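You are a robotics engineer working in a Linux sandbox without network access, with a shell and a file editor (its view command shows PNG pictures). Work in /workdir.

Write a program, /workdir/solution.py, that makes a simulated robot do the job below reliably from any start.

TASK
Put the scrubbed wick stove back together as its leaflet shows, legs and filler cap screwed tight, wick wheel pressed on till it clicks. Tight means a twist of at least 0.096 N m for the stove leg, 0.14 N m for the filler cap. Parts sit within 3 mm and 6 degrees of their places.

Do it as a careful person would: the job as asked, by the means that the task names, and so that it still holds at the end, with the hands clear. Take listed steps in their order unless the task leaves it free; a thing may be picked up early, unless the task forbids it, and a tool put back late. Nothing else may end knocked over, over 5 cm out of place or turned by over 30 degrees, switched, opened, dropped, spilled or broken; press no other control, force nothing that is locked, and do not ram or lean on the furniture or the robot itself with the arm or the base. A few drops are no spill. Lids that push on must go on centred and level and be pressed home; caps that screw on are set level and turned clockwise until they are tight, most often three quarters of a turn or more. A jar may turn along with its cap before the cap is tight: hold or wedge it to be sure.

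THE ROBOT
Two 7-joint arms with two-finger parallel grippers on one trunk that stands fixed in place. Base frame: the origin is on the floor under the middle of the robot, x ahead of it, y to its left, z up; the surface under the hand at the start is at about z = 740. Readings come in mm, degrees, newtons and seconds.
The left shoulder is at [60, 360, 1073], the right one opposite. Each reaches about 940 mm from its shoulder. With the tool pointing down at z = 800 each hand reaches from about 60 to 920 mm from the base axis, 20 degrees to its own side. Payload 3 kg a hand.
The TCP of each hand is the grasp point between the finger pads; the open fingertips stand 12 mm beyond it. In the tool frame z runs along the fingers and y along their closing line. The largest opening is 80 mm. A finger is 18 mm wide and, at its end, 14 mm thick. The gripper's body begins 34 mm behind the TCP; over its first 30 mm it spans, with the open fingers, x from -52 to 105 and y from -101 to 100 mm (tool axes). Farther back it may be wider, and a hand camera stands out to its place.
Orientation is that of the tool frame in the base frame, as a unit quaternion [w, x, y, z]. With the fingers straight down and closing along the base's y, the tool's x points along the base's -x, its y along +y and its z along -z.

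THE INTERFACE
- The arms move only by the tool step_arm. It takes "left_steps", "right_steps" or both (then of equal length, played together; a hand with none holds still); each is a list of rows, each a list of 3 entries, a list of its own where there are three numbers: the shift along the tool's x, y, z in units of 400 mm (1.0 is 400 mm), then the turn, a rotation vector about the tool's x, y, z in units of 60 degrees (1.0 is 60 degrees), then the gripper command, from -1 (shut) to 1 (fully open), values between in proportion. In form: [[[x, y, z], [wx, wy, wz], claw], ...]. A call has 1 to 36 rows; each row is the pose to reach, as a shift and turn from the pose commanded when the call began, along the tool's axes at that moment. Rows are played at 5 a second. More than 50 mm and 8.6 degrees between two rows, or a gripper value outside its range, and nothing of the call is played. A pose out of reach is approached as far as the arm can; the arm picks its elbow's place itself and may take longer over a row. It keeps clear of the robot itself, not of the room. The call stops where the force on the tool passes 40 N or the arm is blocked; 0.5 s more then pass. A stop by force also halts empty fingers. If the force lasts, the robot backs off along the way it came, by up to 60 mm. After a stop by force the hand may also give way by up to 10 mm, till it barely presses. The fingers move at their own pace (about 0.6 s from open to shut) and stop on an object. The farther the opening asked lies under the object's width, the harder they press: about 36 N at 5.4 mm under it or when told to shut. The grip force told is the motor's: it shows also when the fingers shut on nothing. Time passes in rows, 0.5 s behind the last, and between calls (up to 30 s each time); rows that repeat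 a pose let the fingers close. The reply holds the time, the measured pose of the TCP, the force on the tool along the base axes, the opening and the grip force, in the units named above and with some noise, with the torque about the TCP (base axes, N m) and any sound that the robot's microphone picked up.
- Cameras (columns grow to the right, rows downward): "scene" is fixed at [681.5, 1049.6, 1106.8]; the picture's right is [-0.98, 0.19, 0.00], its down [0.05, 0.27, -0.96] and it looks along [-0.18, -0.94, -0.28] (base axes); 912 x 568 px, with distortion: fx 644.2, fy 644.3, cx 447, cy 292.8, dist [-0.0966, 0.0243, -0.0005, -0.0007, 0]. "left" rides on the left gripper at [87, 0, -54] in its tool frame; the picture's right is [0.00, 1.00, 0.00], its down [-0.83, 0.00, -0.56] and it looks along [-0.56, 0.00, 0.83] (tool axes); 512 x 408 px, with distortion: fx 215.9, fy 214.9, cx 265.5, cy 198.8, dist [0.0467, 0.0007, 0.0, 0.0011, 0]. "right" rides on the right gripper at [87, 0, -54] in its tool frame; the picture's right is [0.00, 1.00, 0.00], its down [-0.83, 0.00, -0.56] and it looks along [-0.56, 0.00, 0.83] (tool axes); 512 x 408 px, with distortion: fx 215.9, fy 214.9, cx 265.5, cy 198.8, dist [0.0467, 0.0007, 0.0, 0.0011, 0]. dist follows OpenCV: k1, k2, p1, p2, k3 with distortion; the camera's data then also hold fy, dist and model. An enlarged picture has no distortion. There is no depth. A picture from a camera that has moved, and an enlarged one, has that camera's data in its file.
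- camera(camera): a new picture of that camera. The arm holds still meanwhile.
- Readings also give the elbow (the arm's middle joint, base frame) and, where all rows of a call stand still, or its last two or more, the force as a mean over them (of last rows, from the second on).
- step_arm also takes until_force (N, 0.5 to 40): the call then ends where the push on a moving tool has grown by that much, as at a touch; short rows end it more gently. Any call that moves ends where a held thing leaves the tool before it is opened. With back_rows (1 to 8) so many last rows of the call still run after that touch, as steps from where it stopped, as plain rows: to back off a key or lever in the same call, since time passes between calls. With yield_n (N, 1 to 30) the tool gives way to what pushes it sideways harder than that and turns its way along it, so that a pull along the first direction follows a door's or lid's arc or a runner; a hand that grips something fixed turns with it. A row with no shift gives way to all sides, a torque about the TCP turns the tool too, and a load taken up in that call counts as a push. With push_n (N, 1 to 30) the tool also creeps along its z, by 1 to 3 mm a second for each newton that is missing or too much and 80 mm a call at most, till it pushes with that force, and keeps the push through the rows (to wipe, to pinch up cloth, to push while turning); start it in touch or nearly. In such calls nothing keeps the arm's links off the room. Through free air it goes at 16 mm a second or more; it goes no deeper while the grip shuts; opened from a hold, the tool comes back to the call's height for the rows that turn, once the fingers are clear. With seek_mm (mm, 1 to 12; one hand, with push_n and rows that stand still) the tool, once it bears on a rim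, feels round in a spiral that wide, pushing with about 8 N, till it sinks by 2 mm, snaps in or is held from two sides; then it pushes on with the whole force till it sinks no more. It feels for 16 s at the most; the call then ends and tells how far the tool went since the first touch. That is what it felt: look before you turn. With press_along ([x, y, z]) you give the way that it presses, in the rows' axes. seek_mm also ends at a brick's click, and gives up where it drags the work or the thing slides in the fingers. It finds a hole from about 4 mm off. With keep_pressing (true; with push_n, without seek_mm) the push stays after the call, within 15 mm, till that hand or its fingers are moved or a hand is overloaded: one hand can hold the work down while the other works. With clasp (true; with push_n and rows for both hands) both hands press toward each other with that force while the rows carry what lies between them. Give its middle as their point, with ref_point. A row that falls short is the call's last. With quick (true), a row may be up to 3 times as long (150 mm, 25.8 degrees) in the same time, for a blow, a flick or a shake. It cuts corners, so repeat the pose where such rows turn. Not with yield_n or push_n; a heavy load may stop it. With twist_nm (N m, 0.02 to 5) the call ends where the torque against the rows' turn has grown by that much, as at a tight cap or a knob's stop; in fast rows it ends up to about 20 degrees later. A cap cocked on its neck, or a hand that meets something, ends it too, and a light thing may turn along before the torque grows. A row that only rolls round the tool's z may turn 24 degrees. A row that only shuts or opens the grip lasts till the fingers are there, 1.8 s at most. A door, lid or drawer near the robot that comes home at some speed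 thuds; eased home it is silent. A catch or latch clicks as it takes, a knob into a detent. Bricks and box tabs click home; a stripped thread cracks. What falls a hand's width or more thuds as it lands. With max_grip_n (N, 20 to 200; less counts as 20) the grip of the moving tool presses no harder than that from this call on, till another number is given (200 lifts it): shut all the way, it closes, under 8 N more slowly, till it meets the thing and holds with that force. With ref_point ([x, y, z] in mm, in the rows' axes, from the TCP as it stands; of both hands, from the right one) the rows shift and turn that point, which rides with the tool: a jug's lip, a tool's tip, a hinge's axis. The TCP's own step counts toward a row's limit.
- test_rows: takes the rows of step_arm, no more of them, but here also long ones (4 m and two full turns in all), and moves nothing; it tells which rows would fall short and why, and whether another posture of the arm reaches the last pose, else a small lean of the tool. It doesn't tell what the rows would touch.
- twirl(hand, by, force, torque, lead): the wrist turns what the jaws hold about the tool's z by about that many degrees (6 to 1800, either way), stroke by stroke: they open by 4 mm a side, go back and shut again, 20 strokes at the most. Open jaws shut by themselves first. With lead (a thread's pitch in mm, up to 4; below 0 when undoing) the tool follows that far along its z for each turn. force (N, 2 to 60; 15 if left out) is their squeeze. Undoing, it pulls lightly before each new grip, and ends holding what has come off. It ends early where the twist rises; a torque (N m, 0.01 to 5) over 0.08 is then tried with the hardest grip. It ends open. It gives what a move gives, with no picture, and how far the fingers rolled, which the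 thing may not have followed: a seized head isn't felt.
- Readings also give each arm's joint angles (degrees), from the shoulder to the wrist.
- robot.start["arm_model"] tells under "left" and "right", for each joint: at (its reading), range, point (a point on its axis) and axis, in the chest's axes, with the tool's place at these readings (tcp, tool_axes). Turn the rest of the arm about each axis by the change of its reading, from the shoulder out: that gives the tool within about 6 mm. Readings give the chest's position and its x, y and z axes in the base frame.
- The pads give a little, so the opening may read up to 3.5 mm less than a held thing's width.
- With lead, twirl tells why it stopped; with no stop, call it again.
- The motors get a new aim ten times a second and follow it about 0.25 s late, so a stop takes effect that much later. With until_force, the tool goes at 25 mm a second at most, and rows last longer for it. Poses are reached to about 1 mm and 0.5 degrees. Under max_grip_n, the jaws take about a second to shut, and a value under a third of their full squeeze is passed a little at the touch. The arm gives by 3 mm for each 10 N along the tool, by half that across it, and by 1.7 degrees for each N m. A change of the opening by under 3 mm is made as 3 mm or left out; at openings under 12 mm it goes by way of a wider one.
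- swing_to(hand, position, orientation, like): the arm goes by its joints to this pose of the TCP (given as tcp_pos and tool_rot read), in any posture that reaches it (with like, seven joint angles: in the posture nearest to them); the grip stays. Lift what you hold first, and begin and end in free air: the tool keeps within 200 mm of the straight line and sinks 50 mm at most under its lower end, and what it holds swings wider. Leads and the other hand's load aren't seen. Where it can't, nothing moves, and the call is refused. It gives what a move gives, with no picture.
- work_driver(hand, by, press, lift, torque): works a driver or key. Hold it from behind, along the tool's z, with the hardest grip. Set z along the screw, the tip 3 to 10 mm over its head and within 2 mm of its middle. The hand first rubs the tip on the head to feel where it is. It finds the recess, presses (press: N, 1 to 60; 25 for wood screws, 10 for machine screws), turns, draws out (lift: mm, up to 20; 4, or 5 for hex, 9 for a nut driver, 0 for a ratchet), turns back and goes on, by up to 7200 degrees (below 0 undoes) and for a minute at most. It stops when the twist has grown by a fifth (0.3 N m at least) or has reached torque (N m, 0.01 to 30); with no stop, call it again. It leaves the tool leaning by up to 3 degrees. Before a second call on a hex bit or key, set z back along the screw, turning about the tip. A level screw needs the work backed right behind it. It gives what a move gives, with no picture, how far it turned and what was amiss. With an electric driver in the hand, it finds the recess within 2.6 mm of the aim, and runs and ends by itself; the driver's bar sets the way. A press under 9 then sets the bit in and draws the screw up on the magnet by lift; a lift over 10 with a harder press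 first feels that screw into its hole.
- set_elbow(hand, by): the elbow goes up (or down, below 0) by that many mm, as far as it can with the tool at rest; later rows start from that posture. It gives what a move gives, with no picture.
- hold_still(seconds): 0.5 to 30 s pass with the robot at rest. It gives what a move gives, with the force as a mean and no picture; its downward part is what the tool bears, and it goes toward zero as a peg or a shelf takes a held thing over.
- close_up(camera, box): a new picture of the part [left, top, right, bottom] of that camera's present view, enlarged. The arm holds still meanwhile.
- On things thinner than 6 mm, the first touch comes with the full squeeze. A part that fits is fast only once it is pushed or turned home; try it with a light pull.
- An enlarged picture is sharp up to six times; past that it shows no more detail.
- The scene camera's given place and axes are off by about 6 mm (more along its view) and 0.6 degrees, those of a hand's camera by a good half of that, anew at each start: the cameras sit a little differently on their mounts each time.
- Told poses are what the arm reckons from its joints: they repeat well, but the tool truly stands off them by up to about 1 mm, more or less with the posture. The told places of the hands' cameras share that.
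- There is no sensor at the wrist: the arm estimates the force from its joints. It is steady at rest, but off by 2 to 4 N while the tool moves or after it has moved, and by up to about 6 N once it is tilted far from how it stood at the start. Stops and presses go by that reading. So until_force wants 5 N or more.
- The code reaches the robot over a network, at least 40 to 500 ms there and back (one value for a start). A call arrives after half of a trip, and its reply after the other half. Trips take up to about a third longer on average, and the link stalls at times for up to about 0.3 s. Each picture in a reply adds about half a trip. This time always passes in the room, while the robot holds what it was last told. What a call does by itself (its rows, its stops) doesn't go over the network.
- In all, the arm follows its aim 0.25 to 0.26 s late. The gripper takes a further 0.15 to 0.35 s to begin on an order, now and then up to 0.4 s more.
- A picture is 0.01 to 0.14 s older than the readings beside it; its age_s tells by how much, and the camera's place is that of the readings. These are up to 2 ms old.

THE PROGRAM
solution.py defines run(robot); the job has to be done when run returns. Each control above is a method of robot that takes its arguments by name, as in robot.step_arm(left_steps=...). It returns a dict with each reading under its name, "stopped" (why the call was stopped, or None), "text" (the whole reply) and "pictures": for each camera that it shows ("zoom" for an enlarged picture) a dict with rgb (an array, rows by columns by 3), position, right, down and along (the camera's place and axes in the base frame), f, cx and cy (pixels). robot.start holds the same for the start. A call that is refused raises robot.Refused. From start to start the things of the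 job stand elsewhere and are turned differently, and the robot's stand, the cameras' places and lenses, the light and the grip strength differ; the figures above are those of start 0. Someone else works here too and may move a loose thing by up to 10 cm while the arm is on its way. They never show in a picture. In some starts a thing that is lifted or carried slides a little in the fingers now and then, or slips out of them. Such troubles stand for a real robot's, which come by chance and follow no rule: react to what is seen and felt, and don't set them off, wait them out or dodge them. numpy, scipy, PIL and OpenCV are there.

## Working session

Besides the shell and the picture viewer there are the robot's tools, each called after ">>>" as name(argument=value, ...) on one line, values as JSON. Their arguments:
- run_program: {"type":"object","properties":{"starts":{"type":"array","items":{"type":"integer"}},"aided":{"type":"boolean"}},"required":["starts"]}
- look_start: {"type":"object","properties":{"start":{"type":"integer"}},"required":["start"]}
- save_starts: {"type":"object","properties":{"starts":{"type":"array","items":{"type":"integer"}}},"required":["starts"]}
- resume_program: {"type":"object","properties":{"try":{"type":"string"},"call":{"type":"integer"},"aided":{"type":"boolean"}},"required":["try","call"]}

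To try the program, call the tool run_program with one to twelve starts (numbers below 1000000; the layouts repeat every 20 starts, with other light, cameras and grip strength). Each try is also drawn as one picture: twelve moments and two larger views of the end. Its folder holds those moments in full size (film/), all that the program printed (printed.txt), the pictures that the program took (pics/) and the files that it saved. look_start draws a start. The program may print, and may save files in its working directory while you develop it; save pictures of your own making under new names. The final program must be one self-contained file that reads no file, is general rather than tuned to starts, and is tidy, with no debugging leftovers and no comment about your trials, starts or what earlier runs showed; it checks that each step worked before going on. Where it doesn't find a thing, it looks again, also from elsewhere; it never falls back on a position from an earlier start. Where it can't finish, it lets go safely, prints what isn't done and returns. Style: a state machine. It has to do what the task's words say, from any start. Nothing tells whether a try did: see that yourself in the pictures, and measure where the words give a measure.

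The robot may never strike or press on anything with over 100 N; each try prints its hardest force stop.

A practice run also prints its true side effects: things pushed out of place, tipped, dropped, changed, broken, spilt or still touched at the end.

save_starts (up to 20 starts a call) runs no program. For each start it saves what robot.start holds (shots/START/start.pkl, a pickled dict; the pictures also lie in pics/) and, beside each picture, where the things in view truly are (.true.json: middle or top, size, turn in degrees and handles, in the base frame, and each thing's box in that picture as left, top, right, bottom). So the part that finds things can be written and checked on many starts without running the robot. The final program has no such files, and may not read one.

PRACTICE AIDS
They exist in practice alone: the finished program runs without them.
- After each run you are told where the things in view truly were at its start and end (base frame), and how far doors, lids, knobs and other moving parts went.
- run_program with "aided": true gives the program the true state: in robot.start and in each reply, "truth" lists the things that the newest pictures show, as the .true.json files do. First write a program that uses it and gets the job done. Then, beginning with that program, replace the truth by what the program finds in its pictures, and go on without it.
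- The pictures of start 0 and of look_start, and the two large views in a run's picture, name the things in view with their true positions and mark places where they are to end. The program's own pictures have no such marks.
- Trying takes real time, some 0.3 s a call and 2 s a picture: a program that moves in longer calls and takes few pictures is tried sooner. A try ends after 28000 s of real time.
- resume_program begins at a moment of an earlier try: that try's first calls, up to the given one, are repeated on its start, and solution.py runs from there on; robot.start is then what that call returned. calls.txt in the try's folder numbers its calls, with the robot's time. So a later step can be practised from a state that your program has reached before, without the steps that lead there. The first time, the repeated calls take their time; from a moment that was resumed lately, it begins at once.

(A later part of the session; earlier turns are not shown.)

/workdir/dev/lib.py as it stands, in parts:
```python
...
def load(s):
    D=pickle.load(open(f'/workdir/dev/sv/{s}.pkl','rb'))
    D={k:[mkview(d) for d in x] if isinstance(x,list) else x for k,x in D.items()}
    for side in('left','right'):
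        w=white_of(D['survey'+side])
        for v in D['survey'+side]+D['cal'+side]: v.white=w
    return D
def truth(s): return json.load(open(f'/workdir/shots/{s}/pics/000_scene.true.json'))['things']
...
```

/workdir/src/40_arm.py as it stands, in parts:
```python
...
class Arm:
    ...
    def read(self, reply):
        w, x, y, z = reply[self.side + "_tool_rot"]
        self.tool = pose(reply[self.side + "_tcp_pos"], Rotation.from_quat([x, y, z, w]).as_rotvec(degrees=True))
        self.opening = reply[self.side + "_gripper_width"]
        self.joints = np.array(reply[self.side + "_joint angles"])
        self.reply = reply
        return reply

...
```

```bash
cd /workdir; cat src/30_vision.py
```

```text
# --------------------------------------------------------------------------------------- vision


# Ranges of log(red / blue), log(green^2 / (red * blue)) and brightness, with the mat taken as white.
TINTS = {"blue": ((-9, -0.5), (-0.4, 0.4), (0.1, 9)), "red": ((0.5, 9), (-9, -0.4), (0.15, 9)),
         "brass": ((0.3, 9), (0.2, 9), (0.25, 9)), "green": ((-9, 0.25), (0.25, 9), (0.05, 9)),
         "black": ((-0.4, 0.4), (-0.3, 0.25), (0, 0.42)), "steel": ((-0.35, -0.06), (-0.2, 0.1), (0.5, 9)),
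         "grey": ((-0.05, 0.25), (-0.1, 0.12), (0.1, 0.68)), "white": ((-0.08, 0.14), (-0.1, 0.12), (0.6, 9))}


class View:
    """A picture without distortion, and the pose of the hand that took it."""

    def __init__(self, picture, tool, mount, opening, white):
        self.rgb = picture["rgb"]
        self.smooth = cv2.GaussianBlur(self.rgb.astype(np.float32), (0, 0), 0.8)
        self.focal, self.centre = picture["f"], np.array([picture["cx"], picture["cy"]])
        self.tool, self.mount, self.opening, self.white = tool, mount, opening, white
        self.masks = {}

    @property
    def camera(self):
        return self.tool @ self.mount

    @property
    def eye(self):
        return self.camera[:3, 3]

    def project(self, points):
        q = apply(inverse(self.camera), points)
        return self.focal * q[..., :2] / np.maximum(q[..., 2:], 1) + self.centre

    def ray(self, pixel):
        return unit(self.camera[:3, :3] @ np.append((np.asarray(pixel) - self.centre) / self.focal, 1))

    def on_plane(self, pixel, z):
        ray = self.ray(pixel)
        return self.eye + ray * (z - self.eye[2]) / ray[2]

    def pixels_per_mm(self, point):
        return self.focal / max(apply(inverse(self.camera), point)[2], 1)

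    def inside(self, pixels, margin=3):
        size = np.array(self.rgb.shape[1::-1])
        return ((pixels >= margin) & (pixels <= size - 1 - margin)).all(-1)

    def outline(self, shape, T, screens=()):
        """Visible edge points of a shape at T: in its own frame, in pixels, and their normals."""
        own, tangents = shape.edges(apply(inverse(T), self.eye))
        points = apply(T, own)
        pixels = self.project(points)
        along = self.project(points + 0.1 * tangents @ T[:3, :3].T) - pixels
        normals = along[:, ::-1] * (1, -1) / (np.linalg.norm(along, axis=1, keepdims=True) + 1e-9)
        seen = self.inside(pixels) & ~behind_fingers(self, points)
        seen[seen] = ~self.screened(points[seen], screens)
        return own[seen], pixels[seen], normals[seen]

    def screened(self, points, screens):
        """Whether one of the things stands between each point and the camera."""
        hidden = np.zeros(len(points), bool)
        rays = points - self.eye
        rays /= np.linalg.norm(rays, axis=1, keepdims=True)
        for thing in screens:
            aside = np.linalg.norm(np.cross(rays, thing.middle - self.eye), axis=1)
            near = aside < np.hypot(thing.shape.radius, thing.shape.height / 2)
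            if near.any():
                back = inverse(thing.pose)
                hidden[near] |= thing.shape.hides(apply(back, points[near]), apply(back, self.eye))
        return hidden

    def mask(self, tint):
        if tint not in self.masks:
            balanced = self.smooth / self.white
            balanced = balanced / np.percentile(balanced.max(2), 80) + 0.025
            red, green, blue = np.moveaxis(balanced, 2, 0)
            traits = np.log(red / blue), np.log(green ** 2 / (red * blue)), balanced.max(2)
            inside = [(low <= trait) & (trait <= high) for trait, (low, high) in zip(traits, TINTS[tint])]
            self.masks[tint] = np.all(inside, 0).astype(np.float32)
        return self.masks[tint]

    def unclaimed(self, tint, things):
        """The mask of a tint, without the pixels that known things of a like tint cover."""
        mask = self.mask(tint).copy()
        for thing in things:
            if thing.kind.tint == tint or {thing.kind.tint, tint} == {"black", "grey"}:
                pixels = self.project(apply(thing.pose, thing.shape.surface))
                free = np.ones_like(mask)
                columns, rows = np.round(pixels[self.inside(pixels, 0)]).astype(int).T
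                free[rows, columns] = 0
                mask *= cv2.erode(free, np.ones((2 * int(min(self.pixels_per_mm(thing.middle), 12)) + 3,) * 2))
        return mask

    def sample(self, image, pixels):
        """The image's values at an array of pixels of any shape."""
        flat = pixels.reshape(-1, 2).astype(np.float32)
        rows = np.pad(flat, ((0, 256 - len(flat) % 256), (0, 0))).reshape(-1, 256, 2)
        values = cv2.remap(image, rows, None, cv2.INTER_LINEAR, borderMode=cv2.BORDER_REPLICATE)
        return values.reshape(-1, *image.shape[2:])[:len(flat)].reshape(pixels.shape[:-1] + image.shape[2:])


def white_of(views):
    """The colour of the mat, which is the palest large thing in the views."""
    colours = np.vstack([view.smooth.reshape(-1, 3) for view in views])
    paleness = colours.min(1)
    low, high = np.percentile(paleness, (72, 92))
    return np.median(colours[(low <= paleness) & (paleness <= high)], 0)


def finger_boxes(opening):
    """Opposite corners of the boxes that make up the two fingers, in the tool frame."""
    layers = [(9, 0, 14, -7, 12), (9.5, 6, 19, -13, -7), (10, 10, 23, -19, -13), (10.5, 11, 26, -34, -19)]
    return [((-half, min(ys), z0), (half, max(ys), z1))
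            for half, inner, outer, z0, z1 in layers for side in (-1, 1)
            for ys in [(side * (opening / 2 + inner), side * (opening / 2 + outer))]]


def behind_fingers(view, points, margin=1.2):
    """Whether the fingers of the hand that took the view cover each point."""
    boxes = np.array(finger_boxes(view.opening))
    eye = view.mount[:3, 3]
    rays = apply(inverse(view.tool), points) - eye
    rays = np.where(abs(rays) < 1e-6, 1e-6, rays)
    a, b = (boxes[:, :1] - margin - eye) / rays, (boxes[:, 1:] + margin - eye) / rays
    enter, leave = np.minimum(a, b).max(2), np.maximum(a, b).min(2)
    return ((enter < leave) & (enter < 1.05)).any(0)


def match_edges(view, shape, T, reach, screens=()):
    """For each model edge point, the picture's edge within reach pixels along its normal."""
    own, pixels, normals = view.outline(shape, T, screens)
    if len(own) == 0:
        return own, pixels, normals, np.zeros(0), np.zeros(0)
    steps = np.arange(-reach - 1, reach + 1.01, 0.5)
    across = pixels[:, None] + normals[:, None] * steps[:, None]
    along = (normals[:, ::-1] * (-1, 1))[:, None]
    profile = sum(view.sample(view.smooth, across + k * along) for k in (-1.5, 0, 1.5)) / 3
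    slope = np.linalg.norm(profile[:, 2:] - profile[:, :-2], axis=2)
    peak = (slope[:, 1:-1] >= slope[:, 2:]) & (slope[:, 1:-1] > slope[:, :-2])
    merit = peak * np.sqrt(slope[:, 1:-1]) * np.exp(-0.5 * (steps[2:-2] / (0.6 * reach)) ** 2)
    best, rows = merit.argmax(1) + 1, np.arange(len(own))
    before, strength, after = slope[rows, best - 1], slope[rows, best], slope[rows, best + 1]
    fraction = np.clip(0.5 * (before - after) / np.minimum(before - 2 * strength + after, -1e-6), -0.5, 0.5)
    offset = steps[best + 1] + 0.5 * fraction
    return own, pixels + normals * offset[:, None], normals, offset, strength * (merit.max(1) > 0)


def edge_equations(view, T, match, tolerance):
    """Misses in pixels, their weights, the points, and how the misses grow as the points move."""
    own, found, normals, _, strength = match
    points = apply(T, own)
    q = apply(inverse(view.camera), points)
    miss = ((view.project(points) - found) * normals).sum(1)
    slope = np.column_stack([normals, -(normals * q[:, :2]).sum(1) / q[:, 2]]) * view.focal / q[:, 2:]
    weight = np.clip((strength - 1.5) / 5, 0, 1) / (1 + (miss / tolerance) ** 2)
    return miss, weight, points, slope @ view.camera[:3, :3].T


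def twist_columns(points, slope, frame):
    """Derivatives of the misses by a shift along and a turn about the axes of a frame."""
    R = frame[:3, :3]
    return np.hstack([slope @ R, np.radians(np.cross(points - frame[:3, 3], slope) @ R)])


def fit(views, shape, T, spread, reach=3.0, frame=None, screens=()):
    """Refines a pose on the edges in the views, from up to reach mm away.

    spread tells how far the pose may be off: along, then about the axes of the frame.
    """
    middle = apply(T, shape.middle)
    frame = placed(T, middle) if frame is None else frame
    prior = np.diag(1 / np.maximum(spread, 1e-3) ** 2)
    twist, start = np.zeros(6), T
    scale = [view.pixels_per_mm(middle) for view in views]
    for share in (1, 0.7, 0.5, 0.3, 0.15, 0):
        reaches = [np.clip(share * reach * s, 2, 30) for s in scale]
        matches = [match_edges(view, shape, T, r, screens) for view, r in zip(views, reaches)]
        for _ in range(3):
            H, g = prior.copy(), prior @ twist
            for view, match, r in zip(views, matches, reaches):
                miss, weight, points, slope = edge_equations(view, T, match, max(0.6, r / 4))
                J = twist_columns(points, slope, frame)
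                H += 0.2 * (J.T * weight) @ J
                g += 0.2 * (J.T * weight) @ miss
            twist -= np.linalg.solve(H, g)
            T = frame @ pose(twist[:3], twist[3:]) @ inverse(frame) @ start
    return T


def support(views, shape, T, screens=(), slack=0.5):
    """The share of the shape's visible edges that the views confirm to within slack mm."""
    votes = []
    for view in views:
        pixels = max(1.3, slack * view.pixels_per_mm(apply(T, shape.middle)))
        *_, offset, strength = match_edges(view, shape, T, 2 * pixels, screens)
        votes += list(np.clip((strength - 1.5) / 3, 0, 1) * (abs(offset) < pixels))
    return np.mean(votes) if len(votes) >= 20 else 0.0


def slide(view, shape, T, reach, screens=()):
    """The level shift of T, within reach mm, that lays its outline best on the picture's edges."""
    own, pixels, normals = view.outline(shape, T, screens)
    if len(own) < 20:
        return T, 0.0
    keep = slice(None, None, max(1, len(own) // 150))
    points, normals = apply(T, own[keep]), normals[keep]
    step = max(1.5 / view.pixels_per_mm(points.mean(0)), reach / 30)
    blurred = cv2.GaussianBlur(view.smooth, (0, 0), 0.5 * step * view.pixels_per_mm(points.mean(0)))
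    line = np.arange(-reach, reach + step / 2, step)
    shifts = np.array([(x, y, 0) for x in line for y in line])
    pixels = view.project(points + shifts[:, None])
    contrast = np.linalg.norm(view.sample(blurred, pixels + normals) - view.sample(blurred, pixels - normals), axis=2)
    merit = (np.sqrt(np.minimum(contrast, 40)) * view.inside(pixels)).mean(1)
    return pose(shifts[merit.argmax()]) @ T, merit.max()


def calibrate_mount(views, poses):
    """The camera's mount and the tank's pose that reconcile the tank poses fitted view by view."""
    matches = [match_edges(view, TANK.shape, T, 2) for view, T in zip(views, poses)]
    tank = pose(poses[0][:3, 3], EZ * heading(poses[0][:3, 0]))
    mount, drift = views[0].mount, np.zeros(12)
    prior = np.diag(1 / np.array([50, 50, 50, 0.01, 0.01, 10, 4, 4, 4, 0.4, 0.4, 0.4]) ** 2)
    for tolerance in (30, 10, 3, 1, 0.6, 0.6):
        H, g = prior.copy(), prior @ drift
        for view, match in zip(views, matches):
            miss, weight, points, slope = edge_equations(view, tank, match, tolerance)
            J = np.hstack([twist_columns(points, slope, tank), -twist_columns(points, slope, view.camera)])
            H += 0.05 * (J.T * weight) @ J
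            g += 0.05 * (J.T * weight) @ miss
        change = -np.linalg.solve(H, g)
        drift += change
        tank, mount = tank @ pose(change[:3], change[3:6]), mount @ pose(change[6:9], change[9:])
        for view in views:
            view.mount = mount
    return mount, tank


def plan_view(view, image, z, corner, size, step):
    """The image as it lies on the level plane at z: rows run along x, columns along y."""
    x, y = np.meshgrid(*(corner[k] + step * np.arange(int(size[k] / step)) for k in (0, 1)), indexing="ij")
    pixels = view.project(np.stack([x, y, np.full(x.shape, z)], -1))
    return view.sample(image, pixels), view.inside(pixels, 1)


def rough_tank(view, z):
    """Middle of the largest green disc at height z, or None where there is none of the tank's size."""
    corner, step = view.eye[:2] - (400, 600), 3.0
    plan, seen = plan_view(view, view.smooth, z, corner, (900, 1200), step)
    green = (plan[..., 1] > 1.25 * plan[..., 0] + 3) & (plan[..., 1] > 1.1 * plan[..., 2]) & seen
    green = ndimage.binary_fill_holes(ndimage.binary_closing(green, iterations=3))
    depth = ndimage.distance_transform_edt(green) * step
    if depth.max() < 0.9 * TANK.shape.radius:
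        return None
    return np.append(corner + step * np.array(np.unravel_index(depth.argmax(), depth.shape)), z)
```

```bash
cd /workdir; cat src/32_bench.py src/35_kinematics.py
```

```text
# ---------------------------------------------------------------------------------------- bench


TABLE_HEIGHT = 740.0
LEAFLET_GAP = 55        # the leaflet leans back from this far behind the mat
WALL_GAP = 195          # a wall runs this far right of the mat


class Relief:
    """The height of everything on the bench, in cells of a millimetre."""

    def __init__(self, corner, heights):
        self.corner, self.heights = corner, heights

    def cells(self, points):
        rows, columns = (np.clip(points[..., k] - self.corner[k] + 0.5, 0, self.heights.shape[k] - 1).astype(int)
                         for k in (0, 1))
        return rows, columns

    def under(self, points):
        return self.heights[self.cells(points)]

    def with_things(self, things):
        heights = self.heights.copy()
        for thing in things:
            points = apply(thing.pose, thing.shape.surface)
            np.maximum.at(heights, self.cells(points), points[:, 2].astype(np.float32))
        return Relief(self.corner, heights)

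    def widened(self, margin):
        brush = cv2.getStructuringElement(cv2.MORPH_ELLIPSE if margin < 12 else cv2.MORPH_RECT, (2 * margin + 1,) * 2)
        return Relief(self.corner, cv2.dilate(self.heights, brush))

    def resting(self, shape, T, shifts):
        """The level shifts of T, each given the height that sets the shape down on the relief."""
        points = apply(T, shape.hull) + shifts[:, None] * (1, 1, 0)
        return np.column_stack([shifts[:, :2], (self.under(points) - points[..., 2]).max(1)])


class Bench:
    """The table with its mat, the tank, and the things as they were last seen."""

    def __init__(self, tank, views):
        self.tank = Thing(TANK, tank, seated=True)
        self.things = [self.tank]
        self.table = tank[2, 3] - MAT_THICKNESS
        corner, size = np.round(tank[:2, 3]) - (350, 750), (900, 1500)
        votes = sum(np.prod(plan_view(view, view.mask("white"), tank[2, 3], corner, size, 1), 0) for view in views)
        pale = cv2.morphologyEx((votes > 0.9).astype(np.uint8), cv2.MORPH_OPEN, np.ones((21, 21)))
        pale |= Relief(corner, np.zeros(size, np.float32)).with_things(self.things).heights > 0
        labels = ndimage.label(pale)[0]
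        rows, columns = ndimage.find_objects(labels)[labels[350, 750] - 1]
        self.mat = corner + [(rows.start, columns.start), (rows.stop, columns.stop)]
        heights = np.full(size, self.table, np.float32)
        heights[rows, columns] += MAT_THICKNESS
        self.ground = Relief(corner, heights)
        behind = np.arange(size[0])[:, None] - rows.stop - LEAFLET_GAP
        beside = columns.start - WALL_GAP - np.arange(size[1])
        self.room = Relief(corner, heights + np.float32(np.clip(1.7 * behind, 0, 280) + 900 * (beside > 0)))

    def others(self, thing):
        return [other for other in self.things if other is not thing]

    def spots(self, step):
        """A grid over the mat and the table around it."""
        (x0, y0), (x1, y1) = self.mat + [(-70, -190), (60, 190)]
        return np.array([(x, y, 0) for x in np.arange(x0, x1, step) for y in np.arange(y0, y1, step)])


def turns_at(kind, tilt):
    """The orientations to try for a kind of part that rests at a tilt."""
    shape = kind.shape
    sweep = max(shape.height / 2, shape.radius) * np.sin(np.radians(tilt))
    headings = np.linspace(0, 360, int(np.clip(1.3 * sweep, 8, 60)) if sweep > 1 else 1, endpoint=False)
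    return [spin(angle) @ pose(turn=EY * tilt) for angle in headings]


def painted(kind, T):
    """Points of a part that show its tint; steel shows it only where it faces up."""
    points = apply(T, kind.shape.painted)
    return points[points[:, 2] > points[:, 2].max() - 15] if kind.tint == "steel" else points


def best_two(scores):
    """The mean of the two best views' scores."""
    return np.sort(scores, 0)[-2:].mean(0)


def contrast_merit(view, shape, T, shifts):
    """How well the outline lies on the picture's edges, for each shift of T."""
    merit = np.zeros(len(shifts))
    _, tiles = np.unique(shifts[:, :2] // 100 @ (1, 1000), return_inverse=True)
    for tile in range(tiles.max() + 1):
        chosen = tiles == tile
        own, _, normals = view.outline(shape, pose(shifts[chosen].mean(0)) @ T)
        if len(own) >= 20:
            keep = np.linspace(0, len(own) - 1, 48).astype(int)
            pixels = view.project(apply(T, own[keep]) + shifts[chosen, None])
            across = normals[keep] * max(1.5, 1.2 * view.pixels_per_mm(shifts[chosen][0] + T[:3, 3]))
            contrast = view.sample(view.smooth, pixels + across) - view.sample(view.smooth, pixels - across)
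            merit[chosen] = np.sqrt(np.minimum(np.linalg.norm(contrast, axis=2) / 50, 1)).mean(1)
    return merit


def guesses(views, masks, kind, relief, spots):
    """Poses at which a part would rest on the relief and match the views, the likeliest first."""
    gaps = [cv2.distanceTransform((mask == 0).astype(np.uint8), cv2.DIST_L2, 3) for mask in masks]
    found = []
    for tilt in kind.tilts:
        turns = [placed(T, -painted(kind, T).mean(0)) for T in turns_at(kind, tilt)]
        centres = spots + EZ * (relief.under(spots) - apply(turns[0], kind.shape.hull)[:, 2].min())[:, None]
        span = np.linalg.norm(painted(kind, turns[0]), axis=1).min() + 6
        near = [(view.sample(gap, at) < span * view.pixels_per_mm(centres.mean(0))) & view.inside(at, 0)
                for view, gap in zip(views, gaps) for at in [view.project(centres)]]
        likely = spots[best_two(near) == 1]
        for T in turns:
            shifts = relief.resting(kind.shape, T, likely)
            colour = np.array([(view.sample(mask, at) * view.inside(at)).mean(1) for view, mask in zip(views, masks)
                               for at in [view.project(painted(kind, T) + shifts[:, None])]])
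            keep = np.argsort(-best_two(colour))[:min(1500, (best_two(colour) > 0.3).sum())]
            if len(keep):
                edges = [contrast_merit(view, kind.shape, T, shifts[keep]) for view in views]
                merit = best_two(np.sqrt(colour[:, keep]) * edges)
                found += [(merit[k], T, shifts[keep[k]]) for k in np.argsort(-merit)[:300]]
    return (pose(shift) @ T for _, T, shift in sorted(found, key=lambda entry: -entry[0]))


def refine(views, kind, T, screens, lean, reach):
    """Fits a part that is near T, letting it lean by about so many degrees."""
    shape = kind.shape
    T = fit(views, shape, T, (6, 6, 4 if lean else 1.5, lean, lean, 0), reach, screens=screens)
    if kind.period:
        yaws = np.arange(-kind.period / 2, kind.period / 2, 2.5)
        T = max((T @ spin(yaw) for yaw in yaws), key=lambda T: support(views, shape, T, screens, 1.0))
        T = fit(views, shape, T, (3, 3, 1.5, lean, lean, 3), 2.5, screens=screens)
    return T


def likeness(views, masks, kind, T, screens):
    """How well the two best views confirm both the edges and the colour of a part, from 0 to 1."""
    scores = []
    for view, mask in zip(views, masks):
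        points = painted(kind, T)
        pixels = view.project(points)
        seen = view.inside(pixels) & ~view.screened(points, screens) & ~behind_fingers(view, points)
        colour = view.sample(mask, pixels[seen]).sum() / max(seen.sum(), len(seen) / 3)
        scores.append(support([view], kind.shape, T, screens) * np.sqrt(colour))
    return float(best_two(scores))


def settle(views, masks, kind, T, screens, reach=3.5):
    """The part that the views show near T; it is taken as upright unless it clearly leans."""
    shown = [k for k, view in enumerate(views) if view.inside(view.project(painted(kind, T))).any()]
    if not shown:
        return Thing(kind, T)
    views, masks = [views[k] for k in shown], [masks[k] for k in shown]
    options = [(refine(views, kind, T, screens, 10, reach), 0.9)]
    if T[2, 2] > 0.97:
        upright = turned(T, swing(T[:3, 2], EZ), apply(T, kind.shape.points.mean(0)))
        options.append((refine(views, kind, upright, screens, 0, reach), 1.0))
    things = [Thing(kind, T, trust * likeness(views, masks, kind, T, screens)) for T, trust in options]
    return max(things, key=lambda thing: thing.likeness)


def search(views, kind, bench, known, spots, count):
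    """The things of a kind that the views show at the spots, beside the known ones; the best first."""
    shape, rated, tried = kind.shape, [], []
    masks = [view.unclaimed(kind.tint, known) for view in views]
    for T in guesses(views, masks, kind, bench.ground.with_things(known), spots):
        middle = apply(T, shape.middle)
        axes = [axis for at, axis in tried if np.linalg.norm(at - middle) < max(shape.radius, 15)]
        if len(axes) < 4 and all(angle_between(axis, T[:3, 2]) > 15 for axis in axes):
            tried.append((middle, T[:3, 2]))
            rated.append(settle(views, masks, kind, T, known))
            if len(tried) >= 4 * count + 4:
                break
    found = []
    for thing in sorted(rated, key=lambda thing: -thing.likeness):
        if all(np.linalg.norm(thing.middle - other.middle) > 2 * shape.radius for other in found):
            found.append(thing)
    return found


# ----------------------------------------------------------------------------------- kinematics


class Chain:
    """The joints of one arm, to foresee its posture at a pose of the tool."""

    EASY = np.array([0, 10, 0, 110, 0, 65, -45.0])              # elbow up, wrist in the middle of its range
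    STIFFNESS = np.array([0.1, 0.1, 1, 0.1, 0.6, 0.1, 0.05])    # how dear each joint's way from there is

    def __init__(self, start, side):
        model = start["arm_model"][side]
        chest = pose(start["chest position"])
        chest[:3, :3] = np.transpose(start["chest axes"])
        self.zero, self.range = np.array(model["at"]), np.array(model["range"])
        self.points = apply(chest, model["point"])
        self.axes = np.array([unit(axis) for axis in model["axis"]]) @ chest[:3, :3].T
        tool = pose(model["tcp"])
        tool[:3, :3] = Rotation.from_matrix(np.transpose(model["tool_axes"])).as_matrix()
        self.tool = chest @ tool

    def forward(self, joints):
        """For rows of joint angles: the tool's poses, and a point on and the direction of each axis."""
        T = np.tile(np.eye(4), (len(joints), 1, 1))
        points, axes = [], []
        for point, axis, angle in zip(self.points, self.axes, (joints - self.zero).T):
            points.append(T[:, :3, :3] @ point + T[:, :3, 3])
            axes.append(T[:, :3, :3] @ axis)
            step = np.tile(np.eye(4), (len(joints), 1, 1))
            step[:, :3, :3] = Rotation.from_rotvec(np.outer(angle, axis), degrees=True).as_matrix()
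            step[:, :3, 3] = point - step[:, :3, :3] @ point
            T = T @ step
        return T @ self.tool, np.stack(points, 1), np.stack(axes, 1)

    def solve(self, goals):
        """The easiest joint angles for each goal, and how far (mm or degrees) they fall short of it."""
        goals = np.asarray(goals)
        joints = np.tile(self.EASY, (len(goals), 1))
        reach = goals[:, :2, 3] - self.points[0, :2]
        bearing = np.degrees(np.arctan2(reach[:, 1], reach[:, 0]))
        joints[:, 0] = bearing * np.sign(self.axes[0, 2])
        joints[:, 6] += wrap((yaw_of(goals) - bearing) * np.sign(self.axes[6, 2]) - self.EASY[6])
        for pull in [0.3] * 12 + [0] * 4:
            tools, points, axes = self.forward(joints)
            turn = Rotation.from_matrix(goals[:, :3, :3] @ tools[:, :3, :3].transpose(0, 2, 1)).as_rotvec(degrees=True)
            miss = np.hstack([(goals[:, :3, 3] - tools[:, :3, 3]) / 5, turn])
            J = np.concatenate([np.radians(np.cross(axes, tools[:, None, :3, 3] - points)) / 5, axes], 2)
            H = J @ J.transpose(0, 2, 1) + 0.002 * np.eye(7)
            g = J @ miss[..., None] + 0.002 * pull * (self.STIFFNESS * (self.EASY - joints))[..., None]
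            step = np.linalg.solve(H, g)[..., 0]
            step /= np.maximum(abs(step).max(1, keepdims=True) / 25, 1)
            joints = np.clip(joints + step, self.range[:, 0] + 6, self.range[:, 1] - 6)
        return joints, abs(miss * (5, 5, 5, 1, 1, 1)).max(1)
```

```bash
cd /workdir; cat src/40_arm.py dev/collect.py dev/lib.py dev/tsearch.py
```

```text
# ------------------------------------------------------------------------------------------ arm


class Trouble(Exception):
    """A step did not go as it should."""


class Arm:
    """One arm with its gripper and its camera."""

    def __init__(self, robot, side):
        self.robot, self.side = robot, side
        self.sign = 1 if side == "left" else -1
        self.chain = Chain(robot.start, side)
        self.lens = robot.start["pictures"][side]
        along = unit([-0.5616, 0, 0.8274])
        self.told_mount = pose((87, 0, -54))
        self.told_mount[:3, :3] = np.column_stack([EY, np.cross(along, EY), along])
        self.mount, self.white = self.told_mount, np.ones(3, np.float32)
        self.claw = 1.0
        self.read(robot.start)

    def read(self, reply):
        w, x, y, z = reply[self.side + "_tool_rot"]
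        self.tool = pose(reply[self.side + "_tcp_pos"], Rotation.from_quat([x, y, z, w]).as_rotvec(degrees=True))
        self.opening = reply[self.side + "_gripper_width"]
        self.joints = np.array(reply[self.side + "_joint angles"])
        self.reply = reply
        return reply

    def rows(self, poses):
        steps = [inverse(self.tool) @ T for T in poses]
        return {self.side + "_steps": [[(s[:3, 3] / 400).tolist(), (turn_of(s) / 60).tolist(), self.claw]
                                       for s in steps]}

    def play(self, poses, **options):
        """Runs through poses, one row each; returns whether a touch that was asked for ended it."""
        for first in range(0, len(poses), 36):
            stopped = self.read(self.robot.step_arm(**self.rows(poses[first:first + 36]), **options))["stopped"]
            if stopped and "as much as was asked" in stopped:
                return True
            if stopped:
                raise Trouble(stopped)
        return False

    def unwound(self, T, last_joint):
        """The yaw of a pose, counted on past a half turn as the last joint is."""
        near = heading(T[:3, 3] - self.chain.points[0]) + last_joint * np.sign(self.chain.axes[6, 2])
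        return near + wrap(yaw_of(T) - near)

    def route(self, goals, pace=40.0):
        """Rows through the goals; the hand yaws the way round that its last joint allows."""
        keys = [np.hstack([self.tool[:3, 3], swing(-EZ, self.tool[:3, 2]), self.unwound(self.tool, self.joints[6])])]
        for T, joints in zip(goals, self.chain.solve(goals)[0]):
            yaw = keys[-1][6] + wrap(yaw_of(T) - keys[-1][6])
            if abs(yaw - keys[-1][6]) > 10:
                yaw = self.unwound(T, joints[6])
            keys.append(np.hstack([T[:3, 3], swing(-EZ, T[:3, 2]), yaw]))
        rows = []
        for a, b in zip(keys, keys[1:]):
            count = int(max(np.linalg.norm((b - a)[:3]) / pace, np.linalg.norm((b - a)[3:]) / 7)) + 1
            rows += [pose(k[:3], k[3:6]) @ hand_pose((0, 0, 0), k[6]) for k in np.linspace(a, b, count + 1)[1:]]
        return rows

    def can_follow(self, goals):
        rows = self.route(goals)
        stride = len(rows) // 35 + 1
        return "fall short" not in self.robot.test_rows(**self.rows(rows[::-stride][::-1]))["text"]

    def go(self, *goals, pace=40.0):
        self.play(self.route(goals, pace) + [goals[-1]])
        miss = inverse(goals[-1]) @ self.tool
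        if np.linalg.norm(miss[:3, 3]) > 8 or np.linalg.norm(turn_of(miss)) > 4:
            raise Trouble(f"the {self.side} arm fell short")

    def feel(self, goal, force):
        """Goes slowly to the goal; returns whether something pushed back with that force first."""
        return self.play(self.route([goal], 4.0) + [goal], until_force=force)

    def swing_to(self, goal):
        """Goes to a pose by the joints, into the arm's easiest posture there."""
        x, y, z, w = Rotation.from_matrix(goal[:3, :3]).as_quat()
        self.read(self.robot.swing_to(hand=self.side, position=goal[:3, 3].tolist(), orientation=[w, x, y, z],
                                      like=self.chain.solve([goal])[0][0].tolist()))

    def aim_jaws(self, opening):
        """Sets the opening that the next rows ask for."""
        self.claw = float(np.clip(opening / 40 - 1, -1, 1))

    def set_jaws(self, opening):
        self.aim_jaws(opening)
        self.play([self.tool] * 4)

    def aimed(self, point, distance, yaw, pitch):
        """The tool pose that puts the point in the middle of the picture."""
        T = hand_pose((0, 0, 0), yaw, pitch)
        return placed(T, point - apply(T @ self.mount, EZ * distance))

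    def shoot(self, box):
        height, width = self.lens["rgb"].shape[:2]
        box = np.clip(np.round(box), 0, (width, height, width, height)).astype(int).tolist()
        picture = self.robot.close_up(camera=self.side, box=box)["pictures"]["zoom"]
        axes = np.column_stack([picture["right"], picture["down"], picture["along"]])
        tool = self.tool.copy()
        tool[:3, :3] = Rotation.from_matrix(axes @ self.told_mount[:3, :3].T).as_matrix()
        return View(picture, tool, self.mount, self.opening, self.white)

    def overview(self):
        """The widest picture that the fingers stay out of."""
        f, cx, cy = self.lens["f"], self.lens["cx"], self.lens["cy"]
        return self.shoot((cx - 0.78 * f, cy - 0.92 * f, cx + 0.78 * f, cy + 0.32 * f))

    def look(self, points, margin):
        """An enlarged picture that holds the points and margin mm around them."""
        q = apply(inverse(self.tool @ self.mount), np.atleast_2d(points))
        flat = q[:, :2] / np.maximum(q[:, 2:], 10)
        flat *= 1 + self.lens["dist"][0] * (flat ** 2).sum(1, keepdims=True)
        pixels = self.lens["f"] * flat + (self.lens["cx"], self.lens["cy"])
        border = margin * self.lens["f"] / np.maximum(q[:, 2:], 10)
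        size = np.array(self.lens["rgb"].shape[1::-1])
        low, high = np.clip((pixels - border).min(0), 0, size), np.clip((pixels + border).max(0), 0, size)
        half = size * max(((high - low) / size).max(), 1 / 6) / 2
        middle = np.clip((low + high) / 2, half, size - half)
        return self.shoot(np.concatenate([middle - half, middle + half]))

import pickle
CALIBRATION_VIEWS = [(0, 30, 310), (-70, 5, 280), (0, -15, 290), (50, 15, 270)]
SURVEY_STATIONS = [(-70, 100), (-70, 290), (-70, 480), (60, 380), (60, 190), (60, 20)]
def calibrate(arm, centre):
    views, poses = [], []
    for yaw, pitch, distance in CALIBRATION_VIEWS:
        arm.go(arm.aimed(centre, distance, yaw * arm.sign, pitch))
        views.append(arm.look(centre + EZ * 10, 105))
        starts = poses[-1:] or [pose(centre - EZ * TANK_TOP, EZ * yaw) for yaw in range(0, 60, 8)]
        T, _ = max((slide(views[-1], TANK.shape, T, 24) for T in starts), key=lambda result: result[1])
        poses.append(fit(views[-1:], TANK.shape, T, (5, 5, 6, 0.4, 0.4, 4), 3))
        centre = apply(poses[-1], EZ * TANK_TOP)
    turn = max(range(0, 360, 60), key=lambda turn: sum(
        support([view], TANK.shape, T @ spin(turn), slack=1.5) for view, T in zip(views, poses)))
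    poses = [fit([view], TANK.shape, T @ spin(turn), (5, 5, 8, 0.5, 0.5, 2), 2) for view, T in zip(views, poses)]
    arm.mount, tank = calibrate_mount(views, poses)
    print(arm.side,tank[:3,3].round(2),round(heading(tank[:3,0]),2),[round(float(support([v],TANK.shape,tank)),2) for v in views])
    return tank, views
def run(robot):
    arms=[Arm(robot,'left'),Arm(robot,'right')]; out={}
    for a in arms:
        a.go(raised(a.tool,1200-a.tool[2,3]),hand_pose((450,a.sign*400,1280)))
    a=arms[0]; a.go(hand_pose((540,30,1200),0,12))
    v=a.overview(); c=rough_tank(v,802); out['first']=[v]
    for a in arms:
        T,out['cal'+a.side]=calibrate(a,c); out['tank'+a.side]=T; c=apply(T,EZ*52)
        out['survey'+a.side]=[]
        for x,y in SURVEY_STATIONS:
            H=hand_pose((0,0,0),0,8); a.go(placed(H,T[:3,3]+(x,a.sign*y,400)-apply(H@a.mount,(0,0,0))))
            out['survey'+a.side].append(a.overview())
        a.go(hand_pose((450,c[1]+a.sign*420,1280)))
    pickle.dump({k:[dict(rgb=v.rgb,f=v.focal,cx=v.centre[0],cy=v.centre[1],tool=v.tool,mount=v.mount,opening=v.opening) for v in x] if isinstance(x,list) else x for k,x in out.items()},open('data.pkl','wb'))
import glob,pickle,json,sys,time
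from PIL import Image
for f in sorted(glob.glob('/workdir/src/*.py')): exec(compile(open(f).read(),f,'exec'))
np.set_printoptions(precision=2,suppress=True,linewidth=170)
def mkview(d): return View(d,d['tool'],d['mount'],d['opening'],d.get('white',np.ones(3,np.float32)))
def load(s):
    D=pickle.load(open(f'/workdir/dev/sv/{s}.pkl','rb'))
    D={k:[mkview(d) for d in x] if isinstance(x,list) else x for k,x in D.items()}
    for side in('left','right'):
        w=white_of(D['survey'+side])
        for v in D['survey'+side]+D['cal'+side]: v.white=w
    return D
def truth(s): return json.load(open(f'/workdir/shots/{s}/pics/000_scene.true.json'))['things']
def grid(ims,cols,out='/tmp/m.png',sc=1):
    ims=[cv2.resize(np.ascontiguousarray(i),None,fx=sc,fy=sc,interpolation=cv2.INTER_AREA if sc<1 else cv2.INTER_CUBIC) for i in ims]
    h=max(i.shape[0] for i in ims); w=max(i.shape[1] for i in ims)
    W=np.zeros((h*((len(ims)+cols-1)//cols),w*min(cols,len(ims)),3),np.uint8)
    for k,i in enumerate(ims):
        if i.ndim==2: i=np.dstack([i]*3)
        W[(k//cols)*h:(k//cols)*h+i.shape[0],(k%cols)*w:(k%cols)*w+i.shape[1]]=i
    Image.fromarray(W).save(out)
def overlay(v,items,im=None):
    im=v.rgb.copy() if im is None else im
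    for shape,T in items:
        for u in v.outline(shape,T)[1]: cv2.circle(im,(int(u[0]*8),int(u[1]*8)),5,(255,0,255),-1,cv2.LINE_AA,3)
    return im
exec(open('/workdir/dev/lib.py').read())
NAMES={'brass wick holder':HOLDER,'wick trough':TROUGH,'narrow flame sleeve':NARROW_SLEEVE,'wide flame sleeve':WIDE_SLEEVE,'chimney jacket':JACKET,'flame spreader':SPREADER,'stove top plate':PLATE,'pot stand':STAND,'fuel strainer':STRAINER,'stove leg':LEG}
for s in eval(sys.argv[1]):
    D=load(s); views=D['surveyleft']+D['surveyright']; tank=D['tankright']
    b=Bench(tank,views); print(s,'mat',(b.mat-tank[:2,3]).round(0).tolist())
    spots=b.spots(2.5); tr=truth(s)
    for kind,n in STOCK.items():
        t0=time.time(); f=search(views,kind,b,b.things,b.spots(np.clip(kind.shape.radius/6,2.5,4.5)),n); b.things+=f[:n]
        errs=[]
        for t in tr:
            if NAMES[t['name']] is kind and f:
                g=min(f[:n],key=lambda g:np.linalg.norm(g.middle-t['centre'])); errs.append((round(float(np.linalg.norm(g.middle-t['centre'])),1),round(g.tilt),t['tilt']))
        bad=[e for e in errs if e[0]>3.5 or abs(e[1]-e[2])>7]
        if len(sys.argv)>2 or bad or len(f)<n or f[n-1].score<.45 or (len(f)>n and f[n].score>f[n-1].score-.15):
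            print(f'  {kind.name:16s} {time.time()-t0:.1f}s',np.array([g.score for g in f[:n+1]]),bad if len(sys.argv)<3 else errs)
    grid([overlay(v,[(t.shape,t.pose) for t in b.things[1:]]) for v in views],2,f'/tmp/s{s}.png',1.3)
```

```bash
cd /workdir; for s in 21 23 27 28 30 32 35 39; do cp runs/014_start$s/data.pkl dev/sv/$s.pkl; done; sed -i 's#shots/{s}/pics#shots/{s%20}/pics#' dev/lib.py; sed -i 's/\.score/.likeness/g' dev/tsearch.py; time python dev/tsearch.py "[21,23]" v
```

```text
21 mat [[-115.0, -441.0], [246.0, 450.0]]
  top plate        5.5s [0.92 0.31] [(1.4, 0, 0)]
  jacket           10.4s [0.84] [(1.6, 0, 0)]
  pot stand        12.9s [0.93 0.38] [(1.4, 0, 0)]
  wick trough      6.4s [0.95] [(1.4, 0, 0)]
  wide sleeve      14.3s [0.79 0.44] [(2.5, 0, 0)]
  narrow sleeve    38.6s [0.74] [(2.1, 0, 0)]
  flame spreader   2.2s [0.87 0.25] [(1.2, 0, 0)]
  filler cap       1.5s [0.93] []
  fuel strainer    1.1s [0.89] [(1.1, 0, 0)]
  leg              3.7s [0.94 0.89 0.87 0.67] [(1.0, 0, 0), (1.2, 0, 0)]
  wick wheel       15.1s [0.82 0.57] []
  wick holder      12.7s [0.73 0.7  0.66 0.65 0.62 0.61 0.61] [(35.1, 4, 0), (2.4, 4, 0), (3.6, 2, 0), (0.2, 0, 0), (0.8, 0, 0), (89.9, 2, 0)]
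  socket on the mat 3.7s [1.   1.   1.   1.   1.   1.   0.58] []
23 mat [[-115.0, -440.0], [244.0, 449.0]]
  top plate        2.7s [0.93] [(1.3, 0, 0)]
  jacket           6.8s [0.87] [(0.8, 0, 0)]
  pot stand        8.2s [0.46 0.43] [(8.2, 0, 7)]
  wick trough      2.0s [0.66] [(2.0, 0, 0)]
  wide sleeve      8.7s [0.82 0.41] [(0.9, 0, 0)]
  narrow sleeve    31.7s [0.87 0.45] [(1.2, 0, 0)]
  flame spreader   4.9s [0.87 0.24] [(1.3, 23, 23)]
  filler cap       1.3s [0.82] []
  fuel strainer    2.0s [0.95] [(0.6, 0, 0)]
  leg              4.5s [0.97 0.97 0.96 0.52] [(0.9, 0, 0), (1.1, 0, 0)]
  wick wheel       23.7s [0.77 0.46] []
  wick holder      21.1s [0.74 0.73 0.7  0.69 0.68 0.67 0.66] [(48.4, 1, 0), (2.0, 86, 90), (1.0, 0, 0), (4.4, 1, 0), (2.3, 0, 0), (174.3, 0, 0)]
  socket on the mat 4.9s [1.   1.   1.   1.   1.   0.98 0.56] []
real	4m23.204s
user	4m28.628s
sys	0m3.376s
```

View /workdir/start0/pics/000_scene.png

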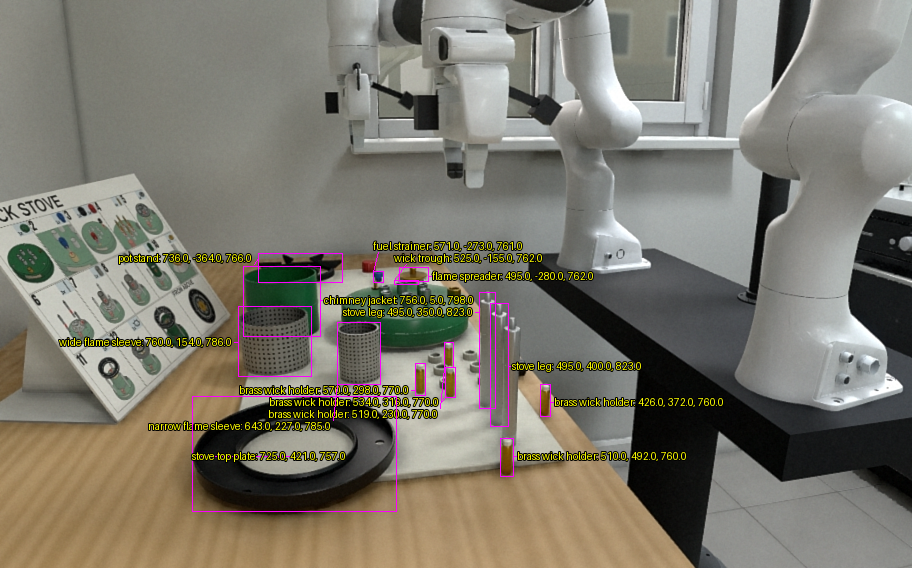

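View /tmp/s23.png

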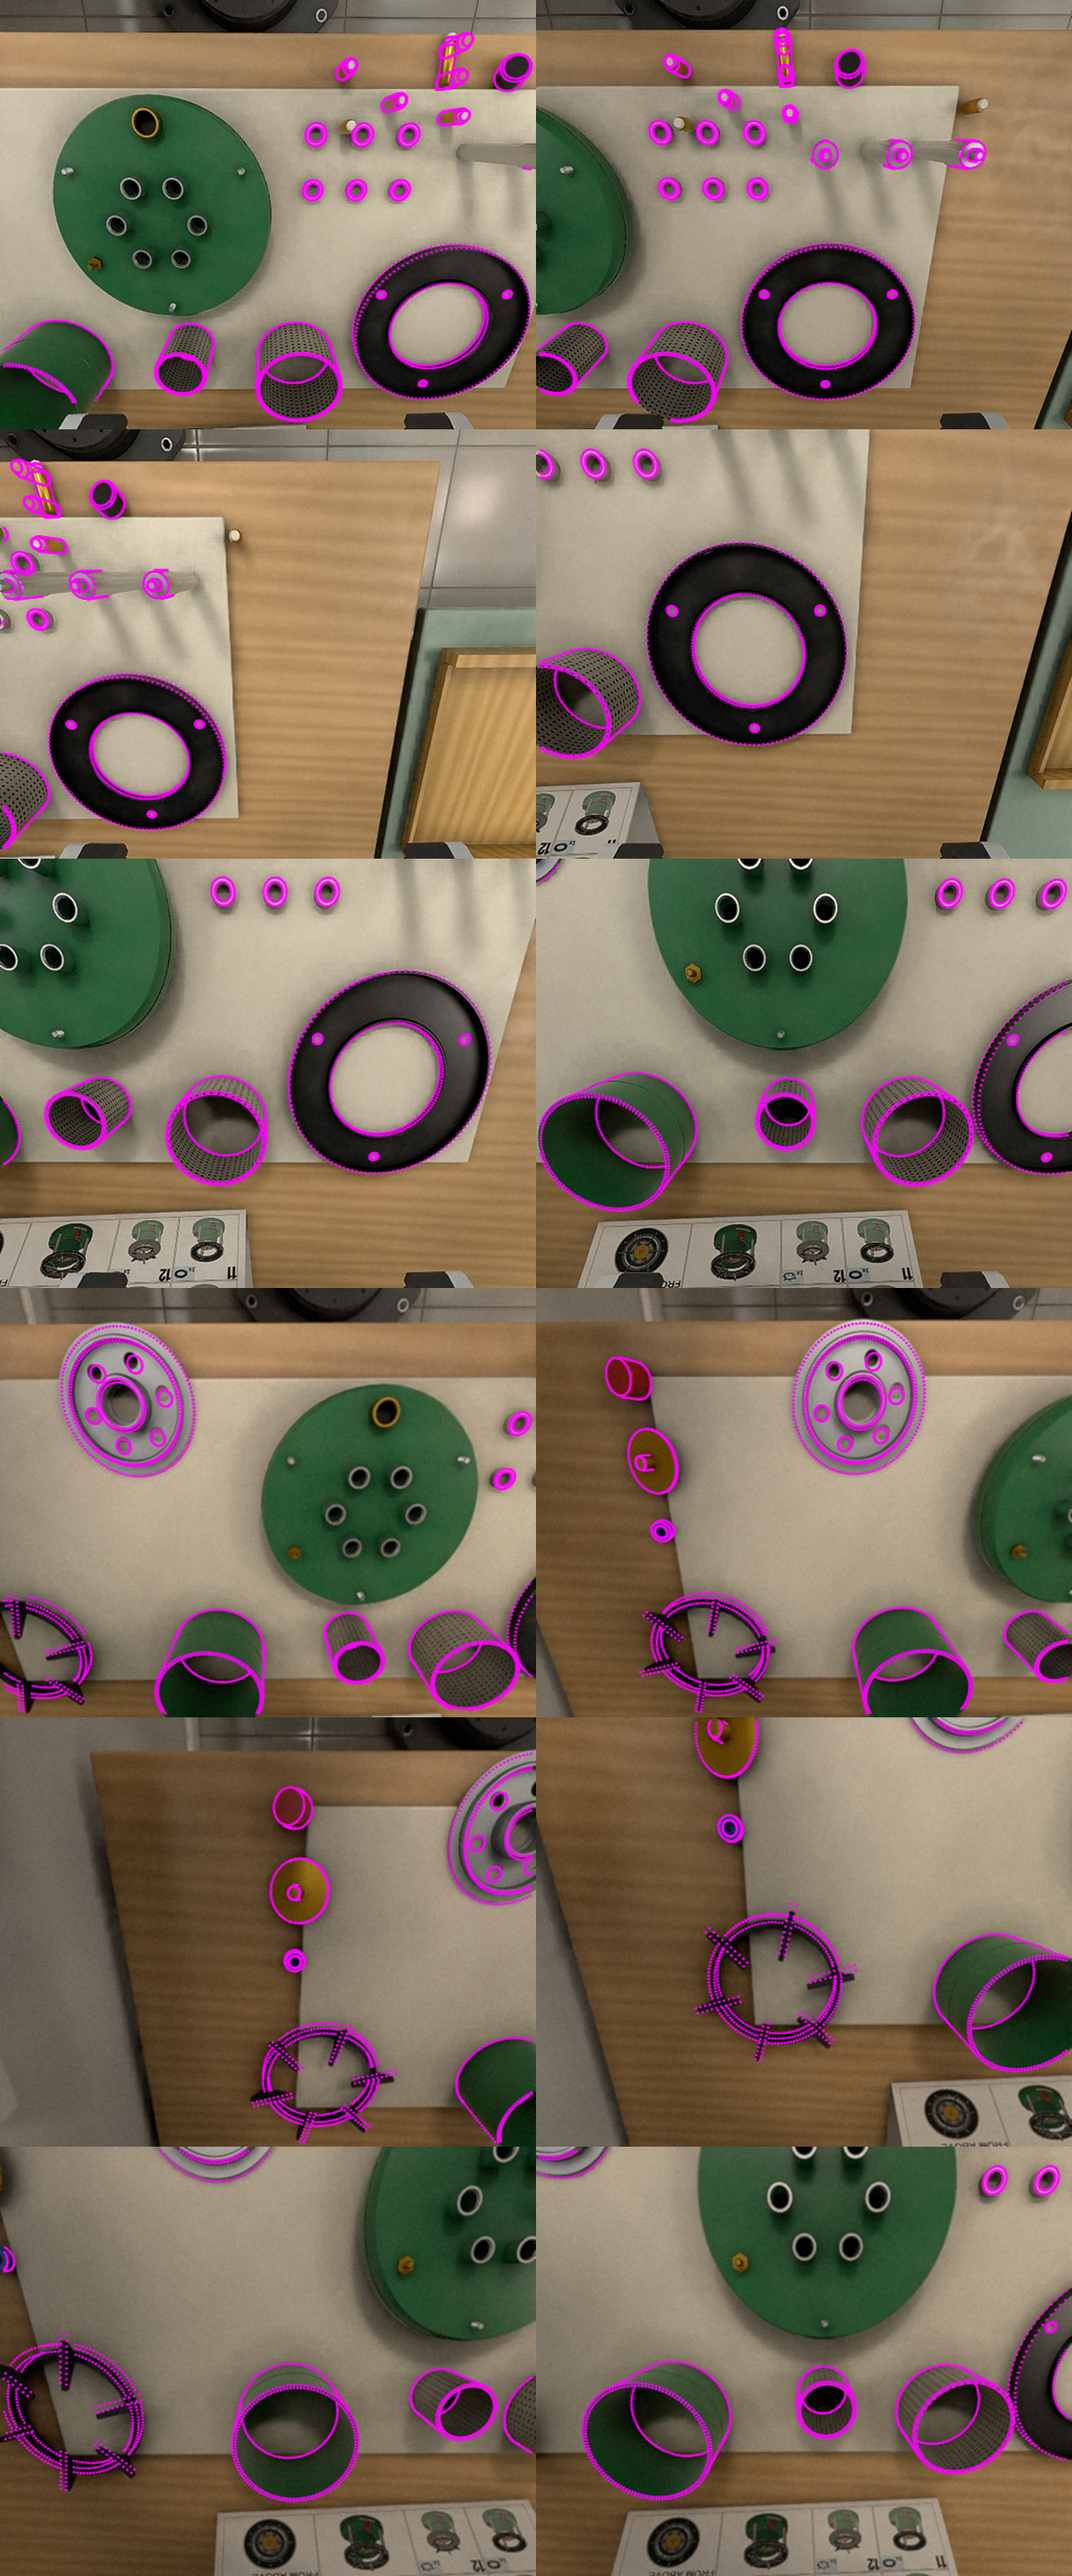

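```bash
cd /workdir; python - <<'E'
exec(open('dev/lib.py').read())
for s in range(20):
    tr=truth(s)
    print(s,[(t['name'].split()[-1][:5],t['tilt'],round(t['centre'][2])) for t in tr if t['tilt']>1])
D=load(23); print(D['surveyleft'][0].rgb.shape, D['surveyleft'][0].focal)
E
```

```text
0 []
1 []
2 [('holde', 90, 746)]
3 [('holde', 90, 746), ('sprea', 23, 760), ('stand', 7, 765)]
4 []
5 [('sleev', 16, 781)]
6 []
7 [('holde', 90, 746)]
8 [('holde', 90, 746), ('sleev', 21, 783), ('sprea', 19, 759)]
9 [('holde', 90, 746), ('stand', 7, 765)]
10 [('holde', 90, 746)]
11 [('holde', 90, 746)]
12 [('sprea', 24, 760), ('strai', 73, 750)]
13 [('sprea', 25, 760)]
14 []
15 [('sprea', 17, 758), ('stand', 7, 766)]
16 [('holde', 90, 746)]
17 []
18 [('holde', 90, 746)]
19 [('holde', 90, 746), ('stand', 7, 765)]
(410, 512, 3) 337.9
```

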